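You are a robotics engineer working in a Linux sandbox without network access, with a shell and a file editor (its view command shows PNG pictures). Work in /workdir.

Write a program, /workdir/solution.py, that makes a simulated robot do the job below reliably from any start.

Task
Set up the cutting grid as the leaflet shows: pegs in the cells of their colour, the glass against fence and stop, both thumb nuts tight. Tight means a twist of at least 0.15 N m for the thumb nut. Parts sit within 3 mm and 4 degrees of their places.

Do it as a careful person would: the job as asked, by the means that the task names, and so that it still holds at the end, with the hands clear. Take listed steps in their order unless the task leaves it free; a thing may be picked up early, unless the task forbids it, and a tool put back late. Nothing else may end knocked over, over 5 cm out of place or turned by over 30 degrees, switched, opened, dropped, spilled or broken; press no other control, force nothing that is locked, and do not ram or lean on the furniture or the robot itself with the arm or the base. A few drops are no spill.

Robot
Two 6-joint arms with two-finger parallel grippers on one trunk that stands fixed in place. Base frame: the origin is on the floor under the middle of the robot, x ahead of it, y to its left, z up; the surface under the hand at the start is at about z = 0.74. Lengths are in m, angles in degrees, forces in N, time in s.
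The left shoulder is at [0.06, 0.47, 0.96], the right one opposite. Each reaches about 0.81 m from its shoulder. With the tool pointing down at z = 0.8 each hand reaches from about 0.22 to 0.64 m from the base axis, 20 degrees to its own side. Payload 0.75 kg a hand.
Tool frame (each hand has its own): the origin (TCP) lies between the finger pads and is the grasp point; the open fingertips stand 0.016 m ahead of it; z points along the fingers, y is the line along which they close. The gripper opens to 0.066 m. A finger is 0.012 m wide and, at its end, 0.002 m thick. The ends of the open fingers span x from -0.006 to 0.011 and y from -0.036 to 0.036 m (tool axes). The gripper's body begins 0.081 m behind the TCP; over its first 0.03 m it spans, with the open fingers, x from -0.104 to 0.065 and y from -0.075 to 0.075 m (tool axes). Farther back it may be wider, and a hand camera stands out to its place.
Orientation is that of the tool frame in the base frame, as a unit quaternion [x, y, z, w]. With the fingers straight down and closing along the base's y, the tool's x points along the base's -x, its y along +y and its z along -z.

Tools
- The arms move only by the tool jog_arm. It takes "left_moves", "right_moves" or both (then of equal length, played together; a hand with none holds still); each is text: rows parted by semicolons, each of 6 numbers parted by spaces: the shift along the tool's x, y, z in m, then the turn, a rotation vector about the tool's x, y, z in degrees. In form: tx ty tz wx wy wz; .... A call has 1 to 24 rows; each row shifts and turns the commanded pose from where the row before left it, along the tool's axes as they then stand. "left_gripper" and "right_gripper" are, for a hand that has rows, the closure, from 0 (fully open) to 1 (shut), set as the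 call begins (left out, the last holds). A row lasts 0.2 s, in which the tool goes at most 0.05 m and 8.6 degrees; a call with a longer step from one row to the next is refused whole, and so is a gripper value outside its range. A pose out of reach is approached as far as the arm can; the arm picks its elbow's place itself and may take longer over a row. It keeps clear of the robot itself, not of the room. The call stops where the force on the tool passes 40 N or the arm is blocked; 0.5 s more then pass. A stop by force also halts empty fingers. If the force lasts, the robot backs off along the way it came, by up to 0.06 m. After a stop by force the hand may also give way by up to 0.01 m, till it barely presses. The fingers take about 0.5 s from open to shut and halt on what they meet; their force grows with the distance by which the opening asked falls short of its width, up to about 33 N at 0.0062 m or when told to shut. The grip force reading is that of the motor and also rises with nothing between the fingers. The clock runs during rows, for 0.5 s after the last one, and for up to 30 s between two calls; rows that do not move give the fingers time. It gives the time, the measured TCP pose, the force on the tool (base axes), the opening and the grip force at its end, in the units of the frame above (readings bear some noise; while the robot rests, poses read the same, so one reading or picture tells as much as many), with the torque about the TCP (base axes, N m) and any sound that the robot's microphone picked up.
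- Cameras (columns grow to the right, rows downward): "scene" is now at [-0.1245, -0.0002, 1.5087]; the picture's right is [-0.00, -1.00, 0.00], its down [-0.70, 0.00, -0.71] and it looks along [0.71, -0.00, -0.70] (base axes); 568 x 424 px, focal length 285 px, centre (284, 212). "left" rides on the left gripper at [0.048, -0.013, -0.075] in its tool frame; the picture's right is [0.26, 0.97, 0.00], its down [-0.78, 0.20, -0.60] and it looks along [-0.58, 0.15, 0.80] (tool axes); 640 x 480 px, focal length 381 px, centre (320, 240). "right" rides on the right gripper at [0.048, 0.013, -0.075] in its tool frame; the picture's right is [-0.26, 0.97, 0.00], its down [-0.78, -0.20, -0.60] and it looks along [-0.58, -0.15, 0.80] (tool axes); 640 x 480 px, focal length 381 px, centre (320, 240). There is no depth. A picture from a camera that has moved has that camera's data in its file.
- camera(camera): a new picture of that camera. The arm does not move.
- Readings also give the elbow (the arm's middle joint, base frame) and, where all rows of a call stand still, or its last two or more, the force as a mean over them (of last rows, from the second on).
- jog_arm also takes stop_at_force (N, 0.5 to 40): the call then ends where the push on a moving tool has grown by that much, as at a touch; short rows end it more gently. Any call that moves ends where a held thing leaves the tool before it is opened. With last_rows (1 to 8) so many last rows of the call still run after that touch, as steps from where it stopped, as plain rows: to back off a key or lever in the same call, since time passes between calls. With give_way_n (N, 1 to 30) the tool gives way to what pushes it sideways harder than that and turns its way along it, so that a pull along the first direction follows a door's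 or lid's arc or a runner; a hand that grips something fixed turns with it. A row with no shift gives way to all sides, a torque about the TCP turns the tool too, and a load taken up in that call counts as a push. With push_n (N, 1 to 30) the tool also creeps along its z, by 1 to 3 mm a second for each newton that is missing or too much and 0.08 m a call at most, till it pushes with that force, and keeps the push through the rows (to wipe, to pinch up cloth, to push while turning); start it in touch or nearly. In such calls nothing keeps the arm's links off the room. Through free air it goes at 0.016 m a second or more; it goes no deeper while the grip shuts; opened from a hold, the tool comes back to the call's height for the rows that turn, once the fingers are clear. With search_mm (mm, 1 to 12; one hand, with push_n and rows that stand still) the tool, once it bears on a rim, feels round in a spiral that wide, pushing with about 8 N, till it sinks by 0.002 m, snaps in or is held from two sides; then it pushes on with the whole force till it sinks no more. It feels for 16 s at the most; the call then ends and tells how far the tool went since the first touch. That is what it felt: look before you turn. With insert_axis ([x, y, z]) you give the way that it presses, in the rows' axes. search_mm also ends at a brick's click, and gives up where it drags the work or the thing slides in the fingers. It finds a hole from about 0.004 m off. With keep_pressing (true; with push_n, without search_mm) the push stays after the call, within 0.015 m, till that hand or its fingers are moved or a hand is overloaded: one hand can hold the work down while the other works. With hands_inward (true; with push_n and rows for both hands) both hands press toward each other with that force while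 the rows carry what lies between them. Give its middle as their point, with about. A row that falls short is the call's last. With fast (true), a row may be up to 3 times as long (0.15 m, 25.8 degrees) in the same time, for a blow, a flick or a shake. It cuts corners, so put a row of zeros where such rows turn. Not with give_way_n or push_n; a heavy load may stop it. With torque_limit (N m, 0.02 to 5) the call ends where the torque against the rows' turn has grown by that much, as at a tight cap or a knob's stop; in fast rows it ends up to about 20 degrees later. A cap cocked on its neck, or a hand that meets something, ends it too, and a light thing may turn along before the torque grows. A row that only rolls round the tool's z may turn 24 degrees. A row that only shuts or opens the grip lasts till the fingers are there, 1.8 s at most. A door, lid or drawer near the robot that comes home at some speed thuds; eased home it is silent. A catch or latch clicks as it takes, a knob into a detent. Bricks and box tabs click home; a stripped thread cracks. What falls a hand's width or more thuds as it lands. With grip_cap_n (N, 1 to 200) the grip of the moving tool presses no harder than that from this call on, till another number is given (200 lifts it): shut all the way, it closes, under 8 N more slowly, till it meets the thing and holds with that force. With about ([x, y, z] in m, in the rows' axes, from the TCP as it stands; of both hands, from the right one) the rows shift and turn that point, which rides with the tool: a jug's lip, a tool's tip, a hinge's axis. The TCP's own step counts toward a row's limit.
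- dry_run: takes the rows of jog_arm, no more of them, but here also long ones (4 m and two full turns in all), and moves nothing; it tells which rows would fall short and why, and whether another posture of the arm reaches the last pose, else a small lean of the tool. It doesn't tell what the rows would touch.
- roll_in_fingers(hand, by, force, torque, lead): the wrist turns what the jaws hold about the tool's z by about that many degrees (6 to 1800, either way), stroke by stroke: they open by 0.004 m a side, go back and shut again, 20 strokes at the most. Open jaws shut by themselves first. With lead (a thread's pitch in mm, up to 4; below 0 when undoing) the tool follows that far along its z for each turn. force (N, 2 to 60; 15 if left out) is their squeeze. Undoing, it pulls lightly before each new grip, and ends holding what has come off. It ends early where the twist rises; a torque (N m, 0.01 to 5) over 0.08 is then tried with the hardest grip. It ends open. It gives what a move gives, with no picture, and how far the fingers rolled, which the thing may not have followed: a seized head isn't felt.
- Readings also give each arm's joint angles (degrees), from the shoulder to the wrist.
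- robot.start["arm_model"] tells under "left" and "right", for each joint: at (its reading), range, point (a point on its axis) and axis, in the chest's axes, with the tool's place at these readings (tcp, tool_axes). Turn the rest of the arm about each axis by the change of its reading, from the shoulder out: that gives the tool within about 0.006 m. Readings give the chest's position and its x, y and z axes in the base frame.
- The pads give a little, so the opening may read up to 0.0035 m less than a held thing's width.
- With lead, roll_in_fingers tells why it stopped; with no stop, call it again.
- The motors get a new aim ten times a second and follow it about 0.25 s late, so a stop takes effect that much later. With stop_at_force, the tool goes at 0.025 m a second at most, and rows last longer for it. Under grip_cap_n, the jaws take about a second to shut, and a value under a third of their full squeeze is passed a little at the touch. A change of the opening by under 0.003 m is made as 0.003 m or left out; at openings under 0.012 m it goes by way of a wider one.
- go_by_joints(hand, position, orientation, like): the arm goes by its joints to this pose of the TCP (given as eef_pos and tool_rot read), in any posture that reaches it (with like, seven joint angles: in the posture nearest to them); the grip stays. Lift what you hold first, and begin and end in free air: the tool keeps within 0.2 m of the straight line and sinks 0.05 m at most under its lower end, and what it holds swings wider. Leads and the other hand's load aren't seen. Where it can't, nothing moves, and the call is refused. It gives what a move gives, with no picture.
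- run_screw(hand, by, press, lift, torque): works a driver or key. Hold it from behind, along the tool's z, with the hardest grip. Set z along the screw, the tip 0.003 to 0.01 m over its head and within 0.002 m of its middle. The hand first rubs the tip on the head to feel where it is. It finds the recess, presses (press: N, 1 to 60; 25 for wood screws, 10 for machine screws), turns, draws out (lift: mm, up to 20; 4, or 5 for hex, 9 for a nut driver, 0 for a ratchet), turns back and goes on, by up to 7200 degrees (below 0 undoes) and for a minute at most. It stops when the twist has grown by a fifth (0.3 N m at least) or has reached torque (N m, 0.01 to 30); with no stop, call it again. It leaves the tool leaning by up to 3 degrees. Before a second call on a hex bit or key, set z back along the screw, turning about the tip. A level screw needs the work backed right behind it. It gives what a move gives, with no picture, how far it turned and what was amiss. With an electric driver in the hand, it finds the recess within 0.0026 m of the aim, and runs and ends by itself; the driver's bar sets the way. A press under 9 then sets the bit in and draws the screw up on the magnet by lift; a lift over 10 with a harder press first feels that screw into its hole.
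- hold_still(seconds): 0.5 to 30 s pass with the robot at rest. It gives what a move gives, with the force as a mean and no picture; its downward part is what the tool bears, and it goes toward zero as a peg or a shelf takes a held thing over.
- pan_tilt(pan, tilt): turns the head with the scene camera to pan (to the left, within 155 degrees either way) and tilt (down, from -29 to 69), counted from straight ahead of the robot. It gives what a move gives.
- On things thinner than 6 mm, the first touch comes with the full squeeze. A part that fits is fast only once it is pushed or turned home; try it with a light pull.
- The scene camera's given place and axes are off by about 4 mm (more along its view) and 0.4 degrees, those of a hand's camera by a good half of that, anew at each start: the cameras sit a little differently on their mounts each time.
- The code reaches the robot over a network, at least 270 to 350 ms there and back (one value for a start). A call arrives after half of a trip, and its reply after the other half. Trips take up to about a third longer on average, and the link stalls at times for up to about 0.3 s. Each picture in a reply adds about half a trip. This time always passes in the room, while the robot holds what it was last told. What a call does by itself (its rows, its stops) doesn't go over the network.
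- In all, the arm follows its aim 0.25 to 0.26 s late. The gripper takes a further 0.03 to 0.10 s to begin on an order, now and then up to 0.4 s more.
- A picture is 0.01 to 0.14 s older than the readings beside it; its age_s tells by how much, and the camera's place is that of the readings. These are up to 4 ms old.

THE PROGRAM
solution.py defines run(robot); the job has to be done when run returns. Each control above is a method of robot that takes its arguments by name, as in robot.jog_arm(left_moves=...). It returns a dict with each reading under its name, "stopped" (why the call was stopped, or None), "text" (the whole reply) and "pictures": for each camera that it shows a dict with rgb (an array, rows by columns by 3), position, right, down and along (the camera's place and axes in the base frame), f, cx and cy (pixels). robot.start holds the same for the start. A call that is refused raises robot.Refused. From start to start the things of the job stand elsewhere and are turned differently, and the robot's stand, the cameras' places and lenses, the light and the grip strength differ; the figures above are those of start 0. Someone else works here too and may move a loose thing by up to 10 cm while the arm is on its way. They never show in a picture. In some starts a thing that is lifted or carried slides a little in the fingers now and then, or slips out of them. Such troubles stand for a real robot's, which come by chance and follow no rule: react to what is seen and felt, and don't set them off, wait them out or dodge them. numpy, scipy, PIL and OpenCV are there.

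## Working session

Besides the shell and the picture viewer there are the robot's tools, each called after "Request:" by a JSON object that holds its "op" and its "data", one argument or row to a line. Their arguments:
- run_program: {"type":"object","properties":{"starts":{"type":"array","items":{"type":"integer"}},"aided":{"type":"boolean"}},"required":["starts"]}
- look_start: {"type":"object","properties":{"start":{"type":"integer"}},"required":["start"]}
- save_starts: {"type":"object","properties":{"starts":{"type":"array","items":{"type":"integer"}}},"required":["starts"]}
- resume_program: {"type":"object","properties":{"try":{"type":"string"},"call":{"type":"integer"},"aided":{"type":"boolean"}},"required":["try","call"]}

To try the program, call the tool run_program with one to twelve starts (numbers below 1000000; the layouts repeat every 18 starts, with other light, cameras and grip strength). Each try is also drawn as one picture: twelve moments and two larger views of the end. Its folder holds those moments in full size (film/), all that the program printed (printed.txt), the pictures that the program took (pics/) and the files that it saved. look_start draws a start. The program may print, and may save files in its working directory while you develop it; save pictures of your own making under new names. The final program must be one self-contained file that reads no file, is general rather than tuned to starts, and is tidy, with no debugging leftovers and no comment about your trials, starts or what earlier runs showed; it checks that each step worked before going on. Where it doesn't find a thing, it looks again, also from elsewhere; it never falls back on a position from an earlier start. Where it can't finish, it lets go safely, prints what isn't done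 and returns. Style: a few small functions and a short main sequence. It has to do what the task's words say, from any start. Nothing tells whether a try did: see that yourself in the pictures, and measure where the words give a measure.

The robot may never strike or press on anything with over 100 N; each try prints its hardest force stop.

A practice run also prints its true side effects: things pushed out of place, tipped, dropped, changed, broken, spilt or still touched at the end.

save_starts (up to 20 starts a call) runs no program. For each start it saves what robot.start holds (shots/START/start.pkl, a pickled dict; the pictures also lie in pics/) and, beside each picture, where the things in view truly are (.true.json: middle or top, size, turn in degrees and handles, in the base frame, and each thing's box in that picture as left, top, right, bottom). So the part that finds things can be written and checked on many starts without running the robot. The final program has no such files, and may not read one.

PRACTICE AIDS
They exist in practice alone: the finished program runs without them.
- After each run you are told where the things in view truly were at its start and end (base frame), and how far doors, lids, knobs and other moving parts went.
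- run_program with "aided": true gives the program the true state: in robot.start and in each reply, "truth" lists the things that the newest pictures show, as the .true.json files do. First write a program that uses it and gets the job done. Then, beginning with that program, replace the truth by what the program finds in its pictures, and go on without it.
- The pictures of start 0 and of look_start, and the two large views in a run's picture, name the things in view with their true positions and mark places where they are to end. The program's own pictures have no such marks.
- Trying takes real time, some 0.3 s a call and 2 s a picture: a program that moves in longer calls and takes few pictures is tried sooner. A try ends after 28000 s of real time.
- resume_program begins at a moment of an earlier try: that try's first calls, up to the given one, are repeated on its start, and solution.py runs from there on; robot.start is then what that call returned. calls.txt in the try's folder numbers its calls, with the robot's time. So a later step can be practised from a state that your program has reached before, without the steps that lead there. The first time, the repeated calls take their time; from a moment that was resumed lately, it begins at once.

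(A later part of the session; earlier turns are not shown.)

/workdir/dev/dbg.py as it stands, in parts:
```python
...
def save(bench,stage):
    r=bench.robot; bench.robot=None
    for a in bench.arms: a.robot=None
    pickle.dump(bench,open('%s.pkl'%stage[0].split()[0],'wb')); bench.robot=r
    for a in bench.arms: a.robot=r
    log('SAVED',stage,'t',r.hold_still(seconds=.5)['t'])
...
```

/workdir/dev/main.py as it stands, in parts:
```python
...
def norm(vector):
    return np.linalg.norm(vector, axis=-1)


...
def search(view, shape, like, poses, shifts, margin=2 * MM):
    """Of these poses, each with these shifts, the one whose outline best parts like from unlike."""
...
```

Request:
{"op": "run_program", "data": {
  "starts": [190,191,192,193,194,195,196,197,198,199,200,201]
}}

```text
start 190: the program ran to its end; ended at 1563 s after 757 calls; force stops 0; side effects: none; picture: runs/073_start190/film.png
truly, at the start (base frame, m): waffle cutting grid middle [0.466, -0.043, 0.748], turned -91.0 degrees; squaring fence middle [0.367, 0.228, 0.752], turned 101.0 degrees; glass stop middle [0.446, 0.193, 0.753], turned -172.0 degrees; bar foot middle [0.29, 0.034, 0.757], turned 174.0 degrees; bar foot middle [0.404, -0.251, 0.757], turned 29.0 degrees; long teal glass strip middle [0.612, 0.25, 0.759], turned -78.0 degrees; guide bar middle [0.487, -0.313, 0.747], turned 3.0 degrees; thumb nut middle [0.342, -0.307, 0.748], turned 78.0 degrees; thumb nut middle [0.664, -0.371, 0.748], turned 59.0 degrees; cutting grid leaflet middle [0.743, -0.09, 0.873], turned -80.0 degrees
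truly, at the end (base frame, m): waffle cutting grid middle [0.347, -0.063, 0.748], turned -92.0 degrees; squaring fence middle [0.305, 0.02, 0.758], turned 88.0 degrees; glass stop middle [0.351, 0.054, 0.759], turned -92.0 degrees; bar foot middle [0.266, -0.06, 0.763], turned 87.0 degrees; bar foot middle [0.428, -0.066, 0.763], turned 87.0 degrees; long teal glass strip middle [0.337, -0.039, 0.757], turned -92.0 degrees; guide bar middle [0.347, -0.063, 0.767], turned -91.0 degrees; thumb nut middle [0.428, -0.066, 0.782], turned -163.0 degrees; thumb nut middle [0.266, -0.06, 0.782], turned -168.0 degrees
The cutting grid is set up.

start 191: the program ran to its end; ended at 1697 s after 808 calls; force stops 0; side effects: none; picture: runs/073_start191/film.png
truly, at the start (base frame, m): waffle cutting grid middle [0.491, 0.093, 0.748], turned -88.0 degrees; squaring fence middle [0.417, 0.379, 0.752], turned -128.0 degrees; glass stop middle [0.499, 0.333, 0.753], turned -14.0 degrees; bar foot middle [0.272, 0.245, 0.757], turned 65.0 degrees; bar foot middle [0.442, -0.136, 0.757], turned -156.0 degrees; long teal glass strip middle [0.57, 0.364, 0.759], turned -83.0 degrees; guide bar middle [0.667, -0.238, 0.747], turned 83.0 degrees; thumb nut middle [0.526, -0.139, 0.748], turned -26.0 degrees; thumb nut middle [0.58, -0.126, 0.748], turned 11.0 degrees; strip rest middle [0.57, 0.364, 0.749], turned -83.0 degrees
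truly, at the end (base frame, m): waffle cutting grid middle [0.341, -0.061, 0.748], turned -89.0 degrees; squaring fence middle [0.294, 0.02, 0.758], turned 91.0 degrees; glass stop middle [0.339, 0.056, 0.759], turned 91.0 degrees; bar foot middle [0.422, -0.059, 0.763], turned -90.0 degrees; bar foot middle [0.26, -0.062, 0.763], turned -90.0 degrees; long teal glass strip middle [0.33, -0.038, 0.757], turned -89.0 degrees; guide bar middle [0.341, -0.061, 0.767], turned 91.0 degrees; thumb nut middle [0.422, -0.059, 0.782], turned -8.0 degrees; thumb nut middle [0.26, -0.062, 0.782], turned -105.0 degrees; strip rest middle [0.57, 0.365, 0.749], turned -83.0 degrees
Trouble: the fence has slipped in the fingers
Trouble: the foot is not where it was seen
Trouble: the foot has slipped in the fingers
Trouble: the foot has slipped in the fingers
The cutting grid is set up.

start 192: the program ran to its end; ended at 1680 s after 792 calls; force stops 0; side effects: none; picture: runs/073_start192/film.png
truly, at the start (base frame, m): waffle cutting grid middle [0.438, -0.032, 0.748], turned -22.0 degrees; squaring fence middle [0.327, 0.255, 0.752], turned 95.0 degrees; glass stop middle [0.406, 0.167, 0.753], turned -137.0 degrees; bar foot middle [0.446, 0.272, 0.757], turned -10.0 degrees; bar foot middle [0.332, -0.307, 0.757], turned 98.0 degrees; long teal glass strip middle [0.567, 0.238, 0.759], turned -117.0 degrees; guide bar middle [0.537, -0.342, 0.747], turned 5.0 degrees; thumb nut middle [0.378, -0.323, 0.748], turned -171.0 degrees; thumb nut middle [0.431, -0.282, 0.748], turned -120.0 degrees; cutting grid leaflet middle [0.761, -0.128, 0.873], turned -84.0 degrees
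truly, at the end (base frame, m): waffle cutting grid middle [0.385, -0.137, 0.748], turned -23.0 degrees; squaring fence middle [0.293, -0.147, 0.758], turned 157.0 degrees; glass stop middle [0.277, -0.091, 0.759], turned 157.0 degrees; bar foot middle [0.416, -0.062, 0.763], turned -24.0 degrees; bar foot middle [0.354, -0.211, 0.763], turned -24.0 degrees; long teal glass strip middle [0.36, -0.138, 0.757], turned -23.0 degrees; guide bar middle [0.386, -0.137, 0.767], turned -23.0 degrees; thumb nut middle [0.416, -0.062, 0.782], turned -145.0 degrees; thumb nut middle [0.354, -0.211, 0.782], turned 93.0 degrees
Trouble: the foot has slipped in the fingers
Trouble: the foot is not where it was seen
Trouble: the glass has slipped in the fingers
The cutting grid is set up.

start 193: the program ran to its end; ended at 1860 s after 919 calls; force stops 0; side effects: none; picture: runs/073_start193/film.png
truly, at the start (base frame, m): waffle cutting grid middle [0.434, 0.103, 0.748], turned -3.0 degrees; squaring fence middle [0.318, 0.433, 0.752], turned 54.0 degrees; glass stop middle [0.569, 0.28, 0.753], turned -168.0 degrees; bar foot middle [0.36, 0.315, 0.757], turned 155.0 degrees; bar foot middle [0.436, -0.093, 0.757], turned 20.0 degrees; long teal glass strip middle [0.589, 0.409, 0.759], turned -84.0 degrees; guide bar middle [0.509, -0.231, 0.747], turned 111.0 degrees; thumb nut middle [0.6, -0.051, 0.748], turned -123.0 degrees; thumb nut middle [0.572, -0.126, 0.748], turned 84.0 degrees; strip rest middle [0.589, 0.409, 0.749], turned -84.0 degrees; cutting grid leaflet middle [0.753, 0.056, 0.873], turned -95.0 degrees
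truly, at the end (base frame, m): waffle cutting grid middle [0.369, -0.099, 0.748], turned -4.0 degrees; squaring fence middle [0.285, -0.138, 0.758], turned -4.0 degrees; glass stop middle [0.253, -0.091, 0.759], turned 176.0 degrees; bar foot middle [0.363, -0.18, 0.763], turned 175.0 degrees; bar foot middle [0.375, -0.018, 0.763], turned -5.0 degrees; long teal glass strip middle [0.346, -0.108, 0.757], turned -4.0 degrees; guide bar middle [0.369, -0.099, 0.767], turned 176.0 degrees; thumb nut middle [0.363, -0.18, 0.782], turned 100.0 degrees; thumb nut middle [0.375, -0.018, 0.782], turned -65.0 degrees; strip rest middle [0.589, 0.409, 0.749], turned -84.0 degrees
Trouble: the fence is not where it was seen
Trouble: the fence has slipped in the fingers
Trouble: the glass does not sit right
The cutting grid is set up.

start 194: the program ran to its end; ended at 1689 s after 795 calls; force stops 0; side effects: none; picture: runs/073_start194/film.png
truly, at the start (base frame, m): waffle cutting grid middle [0.438, 0.119, 0.748], turned -7.0 degrees; squaring fence middle [0.289, 0.444, 0.752], turned -105.0 degrees; glass stop middle [0.384, 0.282, 0.753], turned -105.0 degrees; bar foot middle [0.361, 0.516, 0.757], turned 143.0 degrees; bar foot middle [0.289, -0.048, 0.757], turned 0.0 degrees; long teal glass strip middle [0.581, 0.385, 0.759], turned -80.0 degrees; guide bar middle [0.48, -0.081, 0.747], turned -98.0 degrees; thumb nut middle [0.428, -0.18, 0.748], turned -61.0 degrees; thumb nut middle [0.564, -0.231, 0.748], turned -112.0 degrees; strip rest middle [0.581, 0.385, 0.749], turned -80.0 degrees; cutting grid leaflet middle [0.744, 0.073, 0.873], turned -93.0 degrees
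truly, at the end (base frame, m): waffle cutting grid middle [0.369, -0.103, 0.748], turned -8.0 degrees; squaring fence middle [0.282, -0.137, 0.758], turned 172.0 degrees; glass stop middle [0.253, -0.087, 0.759], turned 172.0 degrees; bar foot middle [0.358, -0.183, 0.763], turned 172.0 degrees; bar foot middle [0.38, -0.023, 0.763], turned -7.0 degrees; long teal glass strip middle [0.345, -0.11, 0.757], turned -8.0 degrees; guide bar middle [0.369, -0.103, 0.767], turned -8.0 degrees; thumb nut middle [0.38, -0.023, 0.782], turned -23.0 degrees; thumb nut middle [0.358, -0.183, 0.782], turned 10.0 degrees; strip rest middle [0.581, 0.385, 0.749], turned -80.0 degrees
Trouble: the glass has slipped in the fingers
Trouble: the bar has slipped in the fingers
The cutting grid is set up.

start 195: the program ran to its end; ended at 2045 s after 978 calls; force stops 0; side effects: none; picture: runs/073_start195/film.png
truly, at the start (base frame, m): waffle cutting grid middle [0.386, 0.072, 0.748], turned -6.0 degrees; squaring fence middle [0.329, 0.442, 0.752], turned 78.0 degrees; glass stop middle [0.416, 0.303, 0.753], turned -140.0 degrees; bar foot middle [0.276, 0.267, 0.757], turned -138.0 degrees; bar foot middle [0.469, -0.221, 0.757], turned -92.0 degrees; long teal glass strip middle [0.585, 0.313, 0.759], turned -127.0 degrees; guide bar middle [0.479, -0.094, 0.747], turned -86.0 degrees; thumb nut middle [0.296, -0.148, 0.748], turned -102.0 degrees; thumb nut middle [0.547, -0.196, 0.748], turned 144.0 degrees; cutting grid leaflet middle [0.718, -0.017, 0.873], turned -97.0 degrees; strip rest middle [0.585, 0.313, 0.749], turned -127.0 degrees
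truly, at the end (base frame, m): waffle cutting grid middle [0.359, -0.091, 0.748], turned -7.0 degrees; squaring fence middle [0.273, -0.127, 0.758], turned -7.0 degrees; glass stop middle [0.242, -0.078, 0.759], turned 173.0 degrees; long teal glass strip middle [0.335, -0.1, 0.757], turned 173.0 degrees; guide bar middle [0.359, -0.092, 0.767], turned 173.0 degrees; thumb nut middle [0.369, -0.011, 0.782], turned -112.0 degrees; thumb nut middle [0.35, -0.172, 0.782], turned 163.0 degrees
Trouble: the fence has slipped in the fingers
Trouble: the bar has slipped in the fingers
Trouble: the right arm did not get there: stopped in row 11 (right hand): the held thing left the tool; the commanded pose is now the measured one
Trouble: the fingers did not get the bar
Trouble: the bar has slipped in the fingers
The cutting grid is set up.

start 196: the program ran to its end; ended at 1373 s after 659 calls; force stops 0; side effects: none; picture: runs/073_start196/film.png
truly, at the start (base frame, m): waffle cutting grid middle [0.39, 0.006, 0.748], turned -99.0 degrees; squaring fence middle [0.326, 0.314, 0.752], turned 28.0 degrees; glass stop middle [0.304, 0.23, 0.753], turned 34.0 degrees; bar foot middle [0.677, 0.299, 0.757], turned 78.0 degrees; bar foot middle [0.54, -0.19, 0.757], turned 4.0 degrees; long teal glass strip middle [0.477, 0.322, 0.759], turned -78.0 degrees; guide bar middle [0.599, -0.333, 0.747], turned 56.0 degrees; thumb nut middle [0.471, -0.24, 0.748], turned -9.0 degrees; thumb nut middle [0.426, -0.349, 0.748], turned -147.0 degrees
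truly, at the end (base frame, m): waffle cutting grid middle [0.339, -0.042, 0.748], turned -100.0 degrees; squaring fence middle [0.308, 0.045, 0.758], turned -100.0 degrees; glass stop middle [0.358, 0.073, 0.759], turned 80.0 degrees; bar foot middle [0.259, -0.029, 0.763], turned -101.0 degrees; bar foot middle [0.419, -0.056, 0.763], turned 80.0 degrees; long teal glass strip middle [0.332, -0.018, 0.757], turned -100.0 degrees; guide bar middle [0.34, -0.042, 0.767], turned 81.0 degrees; thumb nut middle [0.259, -0.029, 0.782], turned 125.0 degrees; thumb nut middle [0.419, -0.056, 0.782], turned -111.0 degrees; strip rest middle [0.477, 0.322, 0.749], turned -78.0 degrees
The cutting grid is set up.

start 197: the program ran to its end; ended at 1580 s after 767 calls; force stops 0; side effects: none; picture: runs/073_start197/film.png
truly, at the start (base frame, m): waffle cutting grid middle [0.469, 0.105, 0.748], turned -92.0 degrees; squaring fence middle [0.339, 0.326, 0.752], turned -109.0 degrees; glass stop middle [0.315, 0.233, 0.753], turned -126.0 degrees; bar foot middle [0.288, 0.046, 0.757], turned 153.0 degrees; bar foot middle [0.271, -0.151, 0.757], turned -125.0 degrees; long teal glass strip middle [0.559, 0.384, 0.759], turned -72.0 degrees; guide bar middle [0.389, -0.157, 0.747], turned -168.0 degrees; thumb nut middle [0.515, -0.112, 0.748], turned 20.0 degrees; thumb nut middle [0.531, -0.234, 0.748], turned 112.0 degrees; strip rest middle [0.559, 0.384, 0.749], turned -72.0 degrees
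truly, at the end (base frame, m): waffle cutting grid middle [0.332, -0.052, 0.748], turned -92.0 degrees; squaring fence middle [0.29, 0.031, 0.758], turned -93.0 degrees; glass stop middle [0.336, 0.065, 0.759], turned -93.0 degrees; bar foot middle [0.412, -0.055, 0.763], turned 87.0 degrees; bar foot middle [0.251, -0.049, 0.763], turned -94.0 degrees; long teal glass strip middle [0.321, -0.029, 0.757], turned -93.0 degrees; guide bar middle [0.332, -0.052, 0.767], turned 88.0 degrees; thumb nut middle [0.251, -0.049, 0.782], turned 66.0 degrees; thumb nut middle [0.412, -0.055, 0.782], turned 147.0 degrees; strip rest middle [0.559, 0.384, 0.749], turned -72.0 degrees
The cutting grid is set up.

start 198: the program ran to its end; ended at 1982 s after 902 calls; force stops 0; side effects: none; picture: runs/073_start198/film.png
truly, at the start (base frame, m): waffle cutting grid middle [0.442, 0.059, 0.748], turned -89.0 degrees; squaring fence middle [0.465, 0.409, 0.752], turned 10.0 degrees; glass stop middle [0.401, 0.3, 0.753], turned 136.0 degrees; bar foot middle [0.291, 0.423, 0.757], turned 175.0 degrees; bar foot middle [0.347, -0.175, 0.757], turned -10.0 degrees; long teal glass strip middle [0.567, 0.329, 0.759], turned -92.0 degrees; guide bar middle [0.464, -0.308, 0.747], turned -58.0 degrees; thumb nut middle [0.53, -0.143, 0.748], turned -130.0 degrees; thumb nut middle [0.587, -0.15, 0.748], turned -90.0 degrees
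truly, at the end (base frame, m): waffle cutting grid middle [0.343, -0.064, 0.748], turned -89.0 degrees; squaring fence middle [0.296, 0.016, 0.758], turned -89.0 degrees; glass stop middle [0.341, 0.053, 0.759], turned 91.0 degrees; bar foot middle [0.262, -0.065, 0.763], turned 90.0 degrees; bar foot middle [0.424, -0.063, 0.763], turned -90.0 degrees; long teal glass strip middle [0.331, -0.041, 0.757], turned -89.0 degrees; guide bar middle [0.344, -0.064, 0.767], turned -89.0 degrees; thumb nut middle [0.424, -0.063, 0.782], turned -118.0 degrees; thumb nut middle [0.262, -0.065, 0.782], turned -117.0 degrees
Trouble: the fence has slipped in the fingers
Trouble: the fence has slipped in the fingers
Trouble: the left arm did not get there: stopped in row 10 (left hand): the held thing left the tool; the commanded pose is now the measured one
The cutting grid is set up.

start 199: the program ran to its end; ended at 1811 s after 835 calls; force stops 0; side effects: none; picture: runs/073_start199/film.png
truly, at the start (base frame, m): waffle cutting grid middle [0.43, 0.106, 0.748], turned 12.0 degrees; squaring fence middle [0.331, 0.502, 0.752], turned -127.0 degrees; glass stop middle [0.421, 0.283, 0.753], turned 5.0 degrees; bar foot middle [0.341, 0.317, 0.757], turned 174.0 degrees; bar foot middle [0.525, -0.126, 0.757], turned -7.0 degrees; long teal glass strip middle [0.561, 0.396, 0.759], turned -89.0 degrees; guide bar middle [0.607, -0.231, 0.747], turned -128.0 degrees; thumb nut middle [0.593, -0.116, 0.748], turned -26.0 degrees; thumb nut middle [0.39, -0.097, 0.748], turned 145.0 degrees; strip rest middle [0.561, 0.396, 0.749], turned -89.0 degrees; cutting grid leaflet middle [0.748, 0.165, 0.873], turned -98.0 degrees
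truly, at the end (base frame, m): waffle cutting grid middle [0.38, -0.093, 0.748], turned 13.0 degrees; squaring fence middle [0.311, -0.155, 0.758], turned -167.0 degrees; glass stop middle [0.266, -0.119, 0.759], turned 13.0 degrees; bar foot middle [0.363, -0.014, 0.763], turned 12.0 degrees; long teal glass strip middle [0.36, -0.109, 0.757], turned 13.0 degrees; guide bar middle [0.38, -0.094, 0.767], turned 13.0 degrees; thumb nut middle [0.398, -0.172, 0.782], turned -167.0 degrees; thumb nut middle [0.363, -0.014, 0.782], turned 155.0 degrees; strip rest middle [0.561, 0.396, 0.749], turned -89.0 degrees
Trouble: the fence has slipped in the fingers
The cutting grid is set up.

start 200: the program ran to its end; ended at 1849 s after 887 calls; force stops 0; side effects: none; picture: runs/073_start200/film.png
truly, at the start (base frame, m): waffle cutting grid middle [0.491, 0.047, 0.748], turned -96.0 degrees; squaring fence middle [0.333, 0.345, 0.752], turned 41.0 degrees; glass stop middle [0.462, 0.313, 0.753], turned 77.0 degrees; bar foot middle [0.461, 0.422, 0.757], turned 149.0 degrees; bar foot middle [0.321, -0.087, 0.757], turned -145.0 degrees; long teal glass strip middle [0.539, 0.356, 0.759], turned -94.0 degrees; guide bar middle [0.589, -0.3, 0.747], turned 63.0 degrees; thumb nut middle [0.496, -0.172, 0.748], turned 27.0 degrees; thumb nut middle [0.345, -0.216, 0.748], turned -104.0 degrees; strip rest middle [0.539, 0.356, 0.749], turned -94.0 degrees
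truly, at the end (base frame, m): waffle cutting grid middle [0.334, -0.053, 0.748], turned -98.0 degrees; squaring fence middle [0.3, 0.033, 0.758], turned -98.0 degrees; glass stop middle [0.349, 0.063, 0.759], turned 82.0 degrees; bar foot middle [0.414, -0.064, 0.763], turned 82.0 degrees; bar foot middle [0.253, -0.042, 0.763], turned -99.0 degrees; long teal glass strip middle [0.325, -0.029, 0.757], turned -98.0 degrees; guide bar middle [0.335, -0.052, 0.767], turned 82.0 degrees; thumb nut middle [0.253, -0.042, 0.782], turned 78.0 degrees; thumb nut middle [0.414, -0.064, 0.782], turned -75.0 degrees; strip rest middle [0.539, 0.355, 0.749], turned -94.0 degrees
Trouble: the fence has slipped in the fingers
Trouble: the fence has slipped in the fingers
Trouble: the fence has slipped in the fingers
Trouble: the fence is not where it was seen
Trouble: the fence has slipped in the fingers
Trouble: the glass has slipped in the fingers
Trouble: the left arm did not get there: stopped in row 6 (left hand): the held thing left the tool; the commanded pose is now the measured one
The cutting grid is set up.

start 201: the program ran to its end; ended at 1525 s after 743 calls; force stops 0; side effects: none; picture: runs/073_start201/film.png
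truly, at the start (base frame, m): waffle cutting grid middle [0.503, 0.109, 0.748], turned -85.0 degrees; squaring fence middle [0.295, 0.282, 0.752], turned 94.0 degrees; glass stop middle [0.503, 0.301, 0.753], turned 39.0 degrees; bar foot middle [0.422, 0.365, 0.757], turned -132.0 degrees; bar foot middle [0.568, -0.261, 0.757], turned 58.0 degrees; long teal glass strip middle [0.608, 0.395, 0.759], turned -100.0 degrees; guide bar middle [0.476, -0.165, 0.747], turned 110.0 degrees; thumb nut middle [0.27, -0.042, 0.748], turned 24.0 degrees; thumb nut middle [0.461, -0.27, 0.748], turned -24.0 degrees
truly, at the end (base frame, m): waffle cutting grid middle [0.355, -0.06, 0.748], turned -86.0 degrees; squaring fence middle [0.304, 0.017, 0.758], turned 94.0 degrees; glass stop middle [0.347, 0.057, 0.759], turned 94.0 degrees; bar foot middle [0.436, -0.055, 0.763], turned 93.0 degrees; bar foot middle [0.275, -0.066, 0.763], turned 93.0 degrees; long teal glass strip middle [0.343, -0.038, 0.757], turned 94.0 degrees; guide bar middle [0.356, -0.061, 0.767], turned 94.0 degrees; thumb nut middle [0.436, -0.055, 0.782], turned 16.0 degrees; thumb nut middle [0.275, -0.066, 0.782], turned -59.0 degrees
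Trouble: the stop is not where it was seen
The cutting grid is set up.
```

```bash
cd /workdir/dev; cat > chk.py <<'E'
import numpy as np,sys
T={'fence':[(-81,-45,758,0)],'stop':[(-117,0,759,0)],'foot':[(0,81,763,0),(0,-81,763,0)],'glass':[(-23,-11,757,0)],'bar':[(0,0,767,0)],'nut':[(0,81,782,None),(0,-81,782,None)]}
for line in sys.stdin:
    if not line.strip(): continue
    s,*parts=[p.split() for p in line.split(';')]
    gx,gy,ga=map(float,s[1:]); c,n=np.cos(np.radians(ga)),np.sin(np.radians(ga)); out=[]
    for k,*v in parts:
        x,y,z,a=map(float,v); u,w=c*(x-gx)+n*(y-gy),-n*(x-gx)+c*(y-gy)
        t=min(T[k],key=lambda t:np.hypot(u-t[0],w-t[1]))
        out.append((k,np.linalg.norm([u-t[0],w-t[1],z-t[2]]),0 if t[3] is None else abs((a-ga+90)%180-90)))
    print(s[0],len(out),'worst mm %.1f (%s)'%max((o[1],o[0]) for o in out),'worst deg %.0f'%max(o[2] for o in out),'glass %.1f'%[o[1] for o in out if o[0]=='glass'][0])
E
python chk.py <<'E'
190 347 -63 -92; fence 305 20 758 88; stop 351 54 759 -92; foot 266 -60 763 87; foot 428 -66 763 87; glass 337 -39 757 -92; bar 347 -63 767 -91; nut 428 -66 782 0; nut 266 -60 782 0
191 341 -61 -89; fence 294 20 758 91; stop 339 56 759 91; foot 422 -59 763 -90; foot 260 -62 763 -90; glass 330 -38 757 -89; bar 341 -61 767 91; nut 422 -59 782 0; nut 260 -62 782 0
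192 385 -137 -23; fence 293 -147 758 157; stop 277 -91 759 157; foot 416 -62 763 -24; foot 354 -211 763 -24; glass 360 -138 757 -23; bar 386 -137 767 -23; nut 416 -62 782 0; nut 354 -211 782 0
193 369 -99 -4; fence 285 -138 758 -4; stop 253 -91 759 176; foot 363 -180 763 175; foot 375 -18 763 -5; glass 346 -108 757 -4; bar 369 -99 767 176; nut 363 -180 782 0; nut 375 -18 782 0
194 369 -103 -8; fence 282 -137 758 172; stop 253 -87 759 172; foot 358 -183 763 172; foot 380 -23 763 -7; glass 345 -110 757 -8; bar 369 -103 767 -8; nut 380 -23 782 0; nut 358 -183 782 0
195 359 -91 -7; fence 273 -127 758 -7; stop 242 -78 759 173; glass 335 -100 757 173; bar 359 -92 767 173; nut 369 -11 782 0; nut 350 -172 782 0
196 339 -42 -100; fence 308 45 758 -100; stop 358 73 759 80; foot 259 -29 763 -101; foot 419 -56 763 80; glass 332 -18 757 -100; bar 340 -42 767 81; nut 259 -29 782 0; nut 419 -56 782 0
197 332 -52 -92; fence 290 31 758 -93; stop 336 65 759 -93; foot 412 -55 763 87; foot 251 -49 763 -94; glass 321 -29 757 -93; bar 332 -52 767 88; nut 251 -49 782 0; nut 412 -55 782 0
198 343 -64 -89; fence 296 16 758 -89; stop 341 53 759 91; foot 262 -65 763 90; foot 424 -63 763 -90; glass 331 -41 757 -89; bar 344 -64 767 -89; nut 424 -63 782 0; nut 262 -65 782 0
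199 380 -93 13; fence 311 -155 758 -167; stop 266 -119 759 13; foot 363 -14 763 12; glass 360 -109 757 13; bar 380 -94 767 13; nut 398 -172 782 0; nut 363 -14 782 0
200 334 -53 -98; fence 300 33 758 -98; stop 349 63 759 82; foot 414 -64 763 82; foot 253 -42 763 -99; glass 325 -29 757 -98; bar 335 -52 767 82; nut 253 -42 782 0; nut 414 -64 782 0
201 355 -60 -86; fence 304 17 758 94; stop 347 57 759 94; foot 436 -55 763 93; foot 275 -66 763 93; glass 343 -38 757 94; bar 356 -61 767 94; nut 436 -55 782 0; nut 275 -66 782 0
E
ls ../runs/073_start195/film | head -20; ls ../runs/073_start195/pics | tail -5
```

```text
190 8 worst mm 0.7 (glass) worst deg 1 glass 0.7
191 8 worst mm 1.0 (fence) worst deg 1 glass 0.4
192 8 worst mm 1.0 (bar) worst deg 1 glass 0.5
193 8 worst mm 0.8 (glass) worst deg 1 glass 0.8
194 8 worst mm 0.9 (fence) worst deg 1 glass 0.8
195 6 worst mm 1.5 (stop) worst deg 0 glass 0.9
196 8 worst mm 1.3 (stop) worst deg 1 glass 0.6
197 8 worst mm 1.0 (nut) worst deg 2 glass 0.9
198 8 worst mm 1.0 (bar) worst deg 1 glass 0.6
199 7 worst mm 1.2 (nut) worst deg 1 glass 0.1
200 8 worst mm 1.4 (bar) worst deg 1 glass 1.3
201 8 worst mm 1.4 (bar) worst deg 1 glass 0.6
00_0s.png
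01_89s.png
02_185s.png
03_345s.png
04_569s.png
05_734s.png
06_917s.png
07_1171s.png
08_1435s.png
09_1606s.png
10_1821s.png
11_2045s.png
985_right.png
990_right.json
990_right.png
995_right.json
995_right.png
```

```bash
cd /workdir/dev; python - <<'E'
import glob,re
from PIL import Image,ImageDraw
W,H=480,360
sheet=Image.new('RGB',(4*W,3*H))
for k,s in enumerate(range(190,202)):
    fs=sorted(glob.glob(f'/workdir/runs/073_start{s}/pics/*.png'),key=lambda f:int(re.search(r'(\d+)_\w+\.png',f).group(1)))
    im=Image.open(fs[-1]).convert('RGB').resize((W,H)).point(lambda v:min(255,int(v*1.25))); ImageDraw.Draw(im).text((5,5),f'{s} {fs[-1].split("/")[-1]}',fill='yellow')
    sheet.paste(im,(k%4*W,k//4*H))
sheet.save('v.png')
E
```

```text
(no output)
```

View /workdir/dev/v.png

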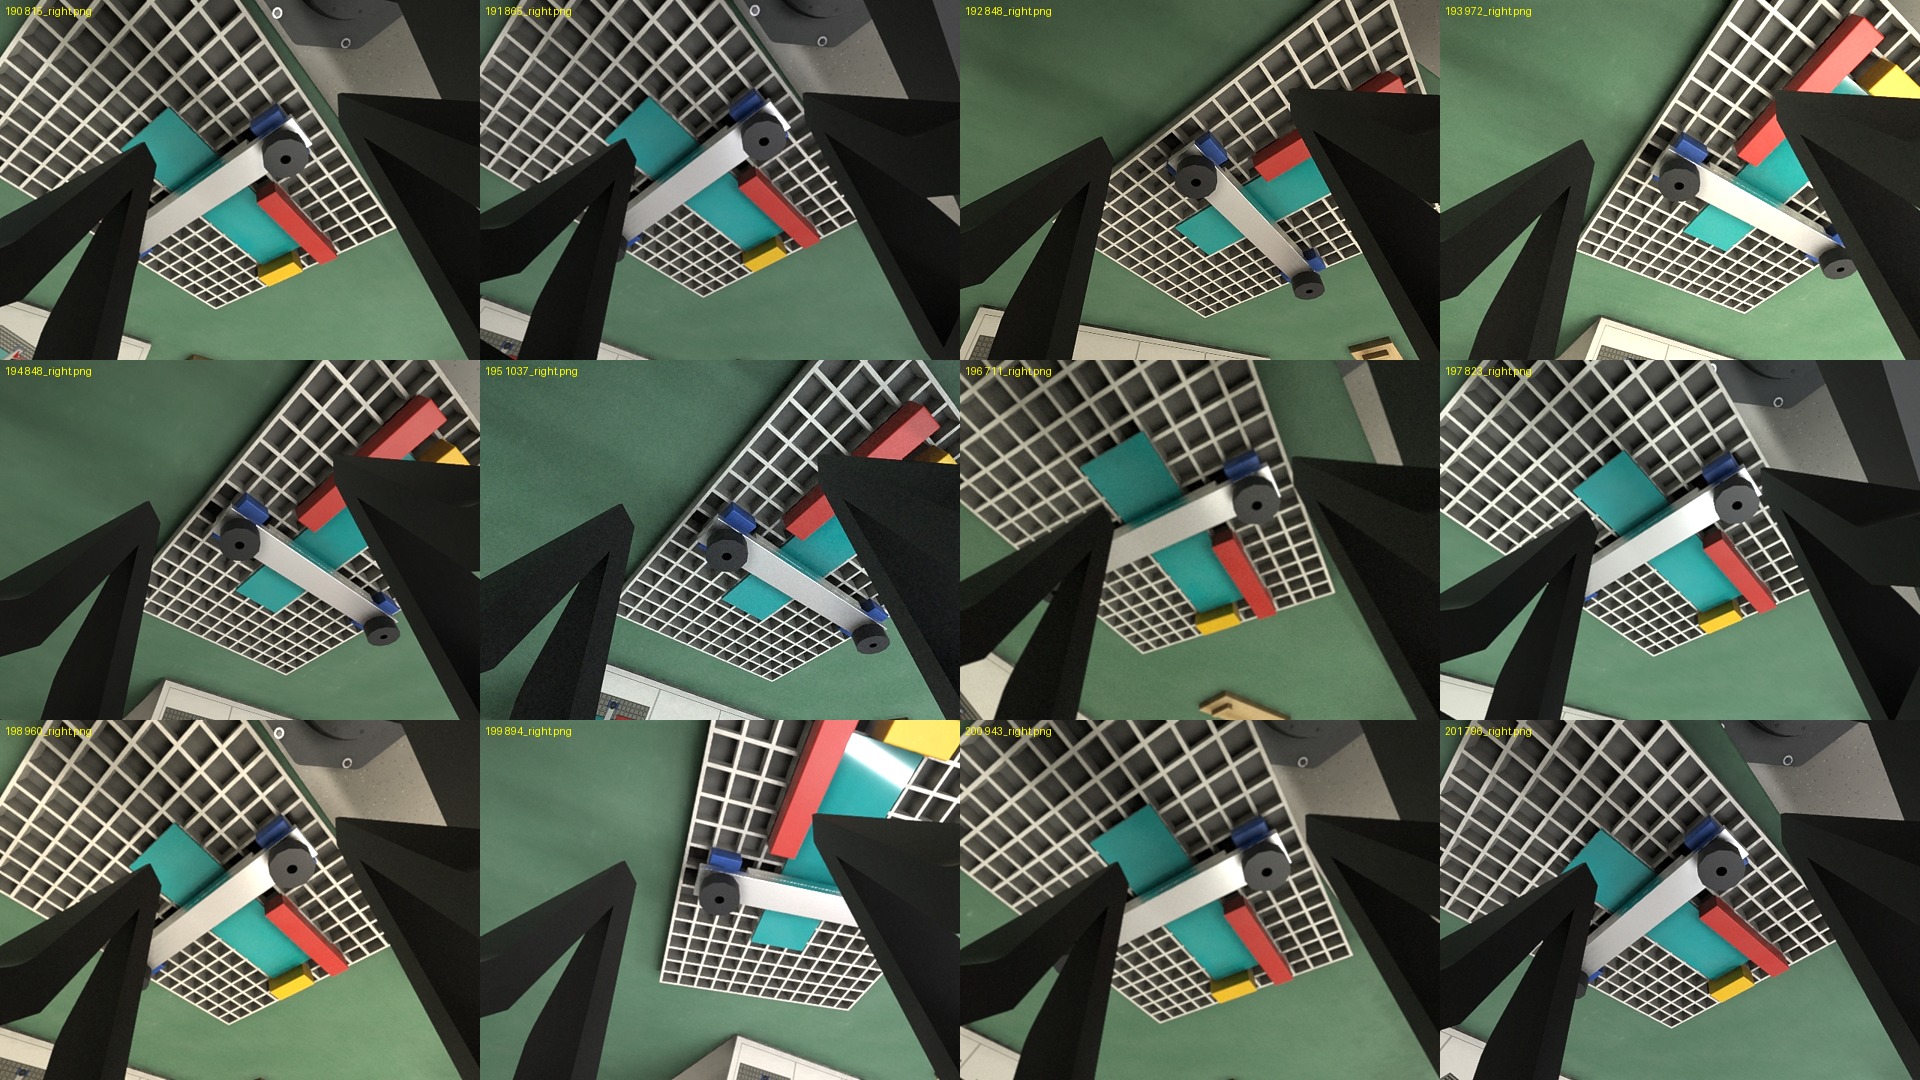

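Request:
{"op": "run_program", "data": {
  "starts": [202,203,204,205,206,207,208,209,210,211,212,213]
}}

```text
start 202: the program ran to its end; ended at 1396 s after 672 calls; force stops 0; side effects: none; picture: runs/074_start202/film.png
truly, at the start (base frame, m): waffle cutting grid middle [0.402, -0.096, 0.748], turned -94.0 degrees; squaring fence middle [0.443, 0.325, 0.752], turned 139.0 degrees; glass stop middle [0.46, 0.143, 0.753], turned -167.0 degrees; bar foot middle [0.37, 0.182, 0.757], turned -91.0 degrees; bar foot middle [0.31, -0.416, 0.757], turned -27.0 degrees; long teal glass strip middle [0.556, 0.21, 0.759], turned -90.0 degrees; guide bar middle [0.539, -0.361, 0.747], turned 28.0 degrees; thumb nut middle [0.433, -0.283, 0.748], turned -176.0 degrees; thumb nut middle [0.326, -0.298, 0.748], turned 140.0 degrees; strip rest middle [0.556, 0.21, 0.749], turned -90.0 degrees
truly, at the end (base frame, m): waffle cutting grid middle [0.343, -0.06, 0.748], turned -98.0 degrees; squaring fence middle [0.31, 0.027, 0.758], turned 82.0 degrees; glass stop middle [0.36, 0.056, 0.759], turned -98.0 degrees; bar foot middle [0.263, -0.048, 0.763], turned -100.0 degrees; bar foot middle [0.423, -0.071, 0.763], turned 81.0 degrees; long teal glass strip middle [0.335, -0.035, 0.757], turned 82.0 degrees; guide bar middle [0.343, -0.06, 0.767], turned 82.0 degrees; thumb nut middle [0.263, -0.048, 0.782], turned -112.0 degrees; thumb nut middle [0.423, -0.071, 0.782], turned 154.0 degrees
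Trouble: the grid is not where it was seen
The cutting grid is set up.

start 203: the program ran to its end; ended at 1686 s after 803 calls; force stops 0; side effects: none; picture: runs/074_start203/film.png
truly, at the start (base frame, m): waffle cutting grid middle [0.51, 0.001, 0.748], turned -100.0 degrees; squaring fence middle [0.309, 0.263, 0.752], turned -86.0 degrees; glass stop middle [0.407, 0.232, 0.753], turned 88.0 degrees; bar foot middle [0.502, 0.343, 0.757], turned 77.0 degrees; bar foot middle [0.686, -0.284, 0.757], turned -151.0 degrees; long teal glass strip middle [0.59, 0.296, 0.759], turned -90.0 degrees; guide bar middle [0.344, -0.316, 0.747], turned 163.0 degrees; thumb nut middle [0.498, -0.229, 0.748], turned 76.0 degrees; thumb nut middle [0.47, -0.327, 0.748], turned 48.0 degrees; strip rest middle [0.59, 0.296, 0.749], turned -90.0 degrees
truly, at the end (base frame, m): waffle cutting grid middle [0.382, -0.091, 0.748], turned -99.0 degrees; squaring fence middle [0.35, -0.005, 0.758], turned -99.0 degrees; glass stop middle [0.4, 0.024, 0.759], turned 81.0 degrees; bar foot middle [0.302, -0.079, 0.763], turned 80.0 degrees; bar foot middle [0.462, -0.104, 0.763], turned -100.0 degrees; long teal glass strip middle [0.375, -0.067, 0.757], turned -99.0 degrees; guide bar middle [0.382, -0.091, 0.767], turned 81.0 degrees; thumb nut middle [0.462, -0.104, 0.782], turned -82.0 degrees; thumb nut middle [0.302, -0.079, 0.782], turned 86.0 degrees
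The cutting grid is set up.

start 204: the program ran to its end; ended at 1796 s after 849 calls; force stops 0; side effects: none; picture: runs/074_start204/film.png
truly, at the start (base frame, m): waffle cutting grid middle [0.429, 0.07, 0.748], turned -91.0 degrees; squaring fence middle [0.304, 0.327, 0.752], turned -56.0 degrees; glass stop middle [0.555, 0.319, 0.753], turned -24.0 degrees; bar foot middle [0.498, 0.302, 0.757], turned -11.0 degrees; bar foot middle [0.502, -0.187, 0.757], turned -74.0 degrees; long teal glass strip middle [0.467, 0.431, 0.759], turned -92.0 degrees; guide bar middle [0.482, -0.317, 0.747], turned -87.0 degrees; thumb nut middle [0.601, -0.031, 0.748], turned -56.0 degrees; thumb nut middle [0.332, -0.217, 0.748], turned 0.0 degrees; strip rest middle [0.467, 0.431, 0.749], turned -92.0 degrees
truly, at the end (base frame, m): waffle cutting grid middle [0.347, -0.074, 0.748], turned -91.0 degrees; squaring fence middle [0.303, 0.008, 0.758], turned -91.0 degrees; glass stop middle [0.349, 0.044, 0.759], turned -91.0 degrees; bar foot middle [0.428, -0.075, 0.763], turned -91.0 degrees; bar foot middle [0.266, -0.073, 0.763], turned -92.0 degrees; long teal glass strip middle [0.337, -0.05, 0.757], turned -91.0 degrees; guide bar middle [0.348, -0.074, 0.767], turned -91.0 degrees; thumb nut middle [0.266, -0.073, 0.782], turned -110.0 degrees; thumb nut middle [0.428, -0.075, 0.782], turned 15.0 degrees; strip rest middle [0.467, 0.431, 0.749], turned -92.0 degrees
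Trouble: the stop has slipped in the fingers
Trouble: the stop is not where it was seen
Trouble: the foot has slipped in the fingers
Trouble: the bar has slipped in the fingers
The cutting grid is set up.

start 205: the program ran to its end; ended at 1683 s after 796 calls; force stops 0; side effects: none; picture: runs/074_start205/film.png
truly, at the start (base frame, m): waffle cutting grid middle [0.469, 0.076, 0.748], turned 84.0 degrees; squaring fence middle [0.404, 0.421, 0.752], turned -67.0 degrees; glass stop middle [0.413, 0.321, 0.753], turned -118.0 degrees; bar foot middle [0.344, 0.373, 0.757], turned -71.0 degrees; bar foot middle [0.361, -0.225, 0.757], turned 55.0 degrees; long teal glass strip middle [0.564, 0.383, 0.759], turned -90.0 degrees; guide bar middle [0.621, -0.275, 0.747], turned 118.0 degrees; thumb nut middle [0.442, -0.114, 0.748], turned -108.0 degrees; thumb nut middle [0.618, -0.172, 0.748], turned -63.0 degrees; strip rest middle [0.564, 0.383, 0.749], turned -90.0 degrees
truly, at the end (base frame, m): waffle cutting grid middle [0.359, -0.057, 0.748], turned 84.0 degrees; squaring fence middle [0.396, -0.142, 0.758], turned -96.0 degrees; glass stop middle [0.348, -0.174, 0.759], turned -96.0 degrees; bar foot middle [0.44, -0.065, 0.763], turned -96.0 degrees; bar foot middle [0.279, -0.049, 0.763], turned 83.0 degrees; long teal glass strip middle [0.368, -0.081, 0.757], turned -96.0 degrees; guide bar middle [0.36, -0.058, 0.767], turned 85.0 degrees; thumb nut middle [0.44, -0.065, 0.782], turned -99.0 degrees; thumb nut middle [0.279, -0.049, 0.782], turned -106.0 degrees; strip rest middle [0.564, 0.383, 0.749], turned -90.0 degrees
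Trouble: the stop has slipped in the fingers
The cutting grid is set up.

start 206: the program ran to its end; ended at 1791 s after 846 calls; force stops 0; side effects: none; picture: runs/074_start206/film.png
truly, at the start (base frame, m): waffle cutting grid middle [0.423, 0.103, 0.748], turned -95.0 degrees; squaring fence middle [0.347, 0.403, 0.752], turned 151.0 degrees; glass stop middle [0.42, 0.333, 0.753], turned -149.0 degrees; bar foot middle [0.473, 0.37, 0.757], turned 115.0 degrees; bar foot middle [0.5, -0.231, 0.757], turned 23.0 degrees; long teal glass strip middle [0.554, 0.36, 0.759], turned -98.0 degrees; guide bar middle [0.638, -0.234, 0.747], turned -140.0 degrees; thumb nut middle [0.588, -0.092, 0.748], turned 94.0 degrees; thumb nut middle [0.336, -0.094, 0.748], turned 112.0 degrees; strip rest middle [0.554, 0.36, 0.749], turned -98.0 degrees; cutting grid leaflet middle [0.767, 0.116, 0.873], turned -79.0 degrees
truly, at the end (base frame, m): waffle cutting grid middle [0.337, -0.053, 0.748], turned -97.0 degrees; squaring fence middle [0.302, 0.033, 0.758], turned 83.0 degrees; glass stop middle [0.351, 0.063, 0.759], turned -97.0 degrees; bar foot middle [0.418, -0.063, 0.763], turned 82.0 degrees; bar foot middle [0.257, -0.043, 0.763], turned 83.0 degrees; long teal glass strip middle [0.329, -0.029, 0.757], turned -97.0 degrees; guide bar middle [0.337, -0.053, 0.767], turned -96.0 degrees; thumb nut middle [0.257, -0.043, 0.782], turned -11.0 degrees; thumb nut middle [0.418, -0.063, 0.782], turned 132.0 degrees; strip rest middle [0.554, 0.36, 0.749], turned -98.0 degrees
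Trouble: the bar does not go in
Trouble: the nut is not where it was seen
Trouble: the fingers did not get the nut
The cutting grid is set up.

start 207: the program ran to its end; ended at 1702 s after 828 calls; force stops 0; side effects: none; picture: runs/074_start207/film.png
truly, at the start (base frame, m): waffle cutting grid middle [0.502, 0.084, 0.748], turned -85.0 degrees; squaring fence middle [0.462, 0.355, 0.752], turned -169.0 degrees; glass stop middle [0.452, 0.298, 0.753], turned -28.0 degrees; bar foot middle [0.368, 0.44, 0.757], turned 17.0 degrees; bar foot middle [0.329, 0.099, 0.757], turned 104.0 degrees; long teal glass strip middle [0.662, 0.349, 0.759], turned -118.0 degrees; guide bar middle [0.311, -0.145, 0.747], turned 2.0 degrees; thumb nut middle [0.393, -0.123, 0.748], turned -59.0 degrees; thumb nut middle [0.414, -0.187, 0.748], turned -71.0 degrees; strip rest middle [0.662, 0.349, 0.749], turned -118.0 degrees
truly, at the end (base frame, m): waffle cutting grid middle [0.34, -0.068, 0.748], turned -86.0 degrees; squaring fence middle [0.29, 0.01, 0.758], turned 94.0 degrees; glass stop middle [0.332, 0.049, 0.759], turned -86.0 degrees; bar foot middle [0.421, -0.063, 0.763], turned -87.0 degrees; long teal glass strip middle [0.327, -0.046, 0.757], turned -86.0 degrees; guide bar middle [0.341, -0.068, 0.767], turned -86.0 degrees; thumb nut middle [0.259, -0.073, 0.782], turned -42.0 degrees; thumb nut middle [0.421, -0.063, 0.782], turned -47.0 degrees
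Trouble: the foot has slipped in the fingers
The cutting grid is set up.

start 208: the program ran to its end; ended at 1566 s after 768 calls; force stops 0; side effects: none; picture: runs/074_start208/film.png
truly, at the start (base frame, m): waffle cutting grid middle [0.466, -0.043, 0.748], turned -91.0 degrees; squaring fence middle [0.367, 0.228, 0.752], turned 101.0 degrees; glass stop middle [0.446, 0.193, 0.753], turned -172.0 degrees; bar foot middle [0.29, 0.034, 0.757], turned 174.0 degrees; bar foot middle [0.404, -0.251, 0.757], turned 29.0 degrees; long teal glass strip middle [0.612, 0.25, 0.759], turned -78.0 degrees; guide bar middle [0.487, -0.313, 0.747], turned 3.0 degrees; thumb nut middle [0.342, -0.307, 0.748], turned 78.0 degrees; thumb nut middle [0.664, -0.371, 0.748], turned 59.0 degrees; strip rest middle [0.612, 0.25, 0.749], turned -78.0 degrees; cutting grid leaflet middle [0.743, -0.09, 0.873], turned -80.0 degrees
truly, at the end (base frame, m): waffle cutting grid middle [0.346, -0.066, 0.748], turned -92.0 degrees; squaring fence middle [0.304, 0.017, 0.758], turned 88.0 degrees; glass stop middle [0.351, 0.051, 0.759], turned -92.0 degrees; bar foot middle [0.265, -0.063, 0.763], turned 86.0 degrees; bar foot middle [0.427, -0.069, 0.763], turned 87.0 degrees; long teal glass strip middle [0.336, -0.043, 0.757], turned -92.0 degrees; guide bar middle [0.346, -0.066, 0.767], turned -93.0 degrees; thumb nut middle [0.427, -0.069, 0.782], turned -164.0 degrees; thumb nut middle [0.265, -0.063, 0.782], turned 164.0 degrees
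Trouble: the foot is not where it was seen
The cutting grid is set up.

start 209: the program ran to its end; ended at 1631 s after 759 calls; force stops 0; side effects: none; picture: runs/074_start209/film.png
truly, at the start (base frame, m): waffle cutting grid middle [0.491, 0.093, 0.748], turned -88.0 degrees; squaring fence middle [0.417, 0.379, 0.752], turned -128.0 degrees; glass stop middle [0.499, 0.333, 0.753], turned -14.0 degrees; bar foot middle [0.272, 0.245, 0.757], turned 65.0 degrees; bar foot middle [0.442, -0.136, 0.757], turned -156.0 degrees; long teal glass strip middle [0.57, 0.364, 0.759], turned -83.0 degrees; guide bar middle [0.667, -0.239, 0.747], turned 83.0 degrees; thumb nut middle [0.526, -0.139, 0.748], turned -26.0 degrees; thumb nut middle [0.58, -0.127, 0.748], turned 11.0 degrees; strip rest middle [0.57, 0.364, 0.749], turned -83.0 degrees
truly, at the end (base frame, m): waffle cutting grid middle [0.337, -0.07, 0.748], turned -89.0 degrees; squaring fence middle [0.291, 0.01, 0.758], turned 91.0 degrees; glass stop middle [0.335, 0.047, 0.759], turned 91.0 degrees; bar foot middle [0.418, -0.068, 0.763], turned -90.0 degrees; bar foot middle [0.256, -0.071, 0.763], turned -90.0 degrees; long teal glass strip middle [0.326, -0.047, 0.757], turned -89.0 degrees; guide bar middle [0.338, -0.069, 0.767], turned 91.0 degrees; thumb nut middle [0.418, -0.068, 0.782], turned -5.0 degrees; thumb nut middle [0.256, -0.071, 0.782], turned -35.0 degrees; strip rest middle [0.57, 0.364, 0.749], turned -83.0 degrees
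Trouble: the fence has slipped in the fingers
The cutting grid is set up.

start 210: the program ran to its end; ended at 1472 s after 740 calls; force stops 0; side effects: none; picture: runs/074_start210/film.png
truly, at the start (base frame, m): waffle cutting grid middle [0.438, -0.032, 0.748], turned -22.0 degrees; squaring fence middle [0.327, 0.255, 0.752], turned 95.0 degrees; glass stop middle [0.406, 0.167, 0.753], turned -137.0 degrees; bar foot middle [0.446, 0.272, 0.757], turned -10.0 degrees; bar foot middle [0.332, -0.307, 0.757], turned 98.0 degrees; long teal glass strip middle [0.567, 0.238, 0.759], turned -117.0 degrees; guide bar middle [0.537, -0.342, 0.747], turned 5.0 degrees; thumb nut middle [0.378, -0.323, 0.748], turned -171.0 degrees; thumb nut middle [0.431, -0.282, 0.748], turned -120.0 degrees
truly, at the end (base frame, m): waffle cutting grid middle [0.395, -0.096, 0.748], turned -21.0 degrees; squaring fence middle [0.303, -0.109, 0.758], turned 159.0 degrees; glass stop middle [0.285, -0.054, 0.759], turned 159.0 degrees; bar foot middle [0.424, -0.02, 0.763], turned -21.0 degrees; bar foot middle [0.365, -0.172, 0.763], turned -21.0 degrees; long teal glass strip middle [0.37, -0.098, 0.757], turned -21.0 degrees; guide bar middle [0.395, -0.096, 0.767], turned -21.0 degrees; thumb nut middle [0.424, -0.02, 0.782], turned -134.0 degrees; thumb nut middle [0.365, -0.172, 0.782], turned 98.0 degrees
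Trouble: the grid is not where it was seen
The cutting grid is set up.

start 211: the program ran to its end; ended at 1705 s after 822 calls; force stops 0; side effects: none; picture: runs/074_start211/film.png
truly, at the start (base frame, m): waffle cutting grid middle [0.434, 0.103, 0.748], turned -3.0 degrees; squaring fence middle [0.318, 0.433, 0.752], turned 54.0 degrees; glass stop middle [0.569, 0.28, 0.753], turned -168.0 degrees; bar foot middle [0.36, 0.315, 0.757], turned 155.0 degrees; bar foot middle [0.436, -0.093, 0.757], turned 20.0 degrees; long teal glass strip middle [0.589, 0.409, 0.759], turned -84.0 degrees; guide bar middle [0.509, -0.231, 0.747], turned 111.0 degrees; thumb nut middle [0.6, -0.051, 0.748], turned -123.0 degrees; thumb nut middle [0.572, -0.126, 0.748], turned 84.0 degrees
truly, at the end (base frame, m): waffle cutting grid middle [0.363, -0.095, 0.748], turned -4.0 degrees; squaring fence middle [0.279, -0.134, 0.758], turned -4.0 degrees; glass stop middle [0.246, -0.087, 0.759], turned 176.0 degrees; bar foot middle [0.369, -0.014, 0.763], turned -4.0 degrees; long teal glass strip middle [0.34, -0.105, 0.757], turned -5.0 degrees; guide bar middle [0.364, -0.094, 0.767], turned 176.0 degrees; thumb nut middle [0.357, -0.176, 0.782], turned 107.0 degrees; thumb nut middle [0.369, -0.014, 0.782], turned 54.0 degrees; strip rest middle [0.589, 0.409, 0.749], turned -84.0 degrees
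The cutting grid is set up.

start 212: the program ran to its end; ended at 1531 s after 741 calls; force stops 0; side effects: none; picture: runs/074_start212/film.png
truly, at the start (base frame, m): waffle cutting grid middle [0.438, 0.119, 0.748], turned -7.0 degrees; squaring fence middle [0.289, 0.444, 0.752], turned -105.0 degrees; glass stop middle [0.384, 0.282, 0.753], turned -105.0 degrees; bar foot middle [0.361, 0.516, 0.757], turned 143.0 degrees; bar foot middle [0.289, -0.048, 0.757], turned 0.0 degrees; long teal glass strip middle [0.581, 0.385, 0.759], turned -80.0 degrees; guide bar middle [0.48, -0.082, 0.747], turned -98.0 degrees; thumb nut middle [0.428, -0.18, 0.748], turned -61.0 degrees; thumb nut middle [0.564, -0.232, 0.748], turned -112.0 degrees
truly, at the end (base frame, m): waffle cutting grid middle [0.368, -0.096, 0.748], turned -9.0 degrees; squaring fence middle [0.281, -0.127, 0.758], turned 171.0 degrees; glass stop middle [0.253, -0.077, 0.759], turned 171.0 degrees; bar foot middle [0.382, -0.016, 0.763], turned -9.0 degrees; long teal glass strip middle [0.345, -0.103, 0.757], turned -10.0 degrees; guide bar middle [0.369, -0.096, 0.767], turned -9.0 degrees; thumb nut middle [0.382, -0.016, 0.782], turned -27.0 degrees; thumb nut middle [0.356, -0.176, 0.782], turned 13.0 degrees; strip rest middle [0.581, 0.385, 0.749], turned -80.0 degrees
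The cutting grid is set up.

start 213: the program ran to its end; ended at 1446 s after 701 calls; force stops 0; side effects: none; picture: runs/074_start213/film.png
truly, at the start (base frame, m): waffle cutting grid middle [0.386, 0.072, 0.748], turned -6.0 degrees; squaring fence middle [0.329, 0.442, 0.752], turned 78.0 degrees; glass stop middle [0.416, 0.303, 0.753], turned -140.0 degrees; bar foot middle [0.276, 0.267, 0.757], turned -138.0 degrees; bar foot middle [0.469, -0.221, 0.757], turned -92.0 degrees; long teal glass strip middle [0.585, 0.313, 0.759], turned -127.0 degrees; guide bar middle [0.479, -0.094, 0.747], turned -86.0 degrees; thumb nut middle [0.296, -0.148, 0.748], turned -102.0 degrees; thumb nut middle [0.547, -0.196, 0.748], turned 144.0 degrees; strip rest middle [0.585, 0.313, 0.749], turned -127.0 degrees; cutting grid leaflet middle [0.718, -0.017, 0.873], turned -97.0 degrees
truly, at the end (base frame, m): waffle cutting grid middle [0.37, -0.101, 0.748], turned -8.0 degrees; squaring fence middle [0.284, -0.135, 0.758], turned -8.0 degrees; glass stop middle [0.254, -0.085, 0.759], turned 172.0 degrees; bar foot middle [0.381, -0.021, 0.763], turned 172.0 degrees; bar foot middle [0.359, -0.181, 0.763], turned 171.0 degrees; long teal glass strip middle [0.346, -0.108, 0.757], turned 172.0 degrees; guide bar middle [0.371, -0.101, 0.767], turned -8.0 degrees; thumb nut middle [0.381, -0.021, 0.782], turned -106.0 degrees; thumb nut middle [0.359, -0.181, 0.782], turned 170.0 degrees
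Trouble: the bar has slipped in the fingers
The cutting grid is set up.
```

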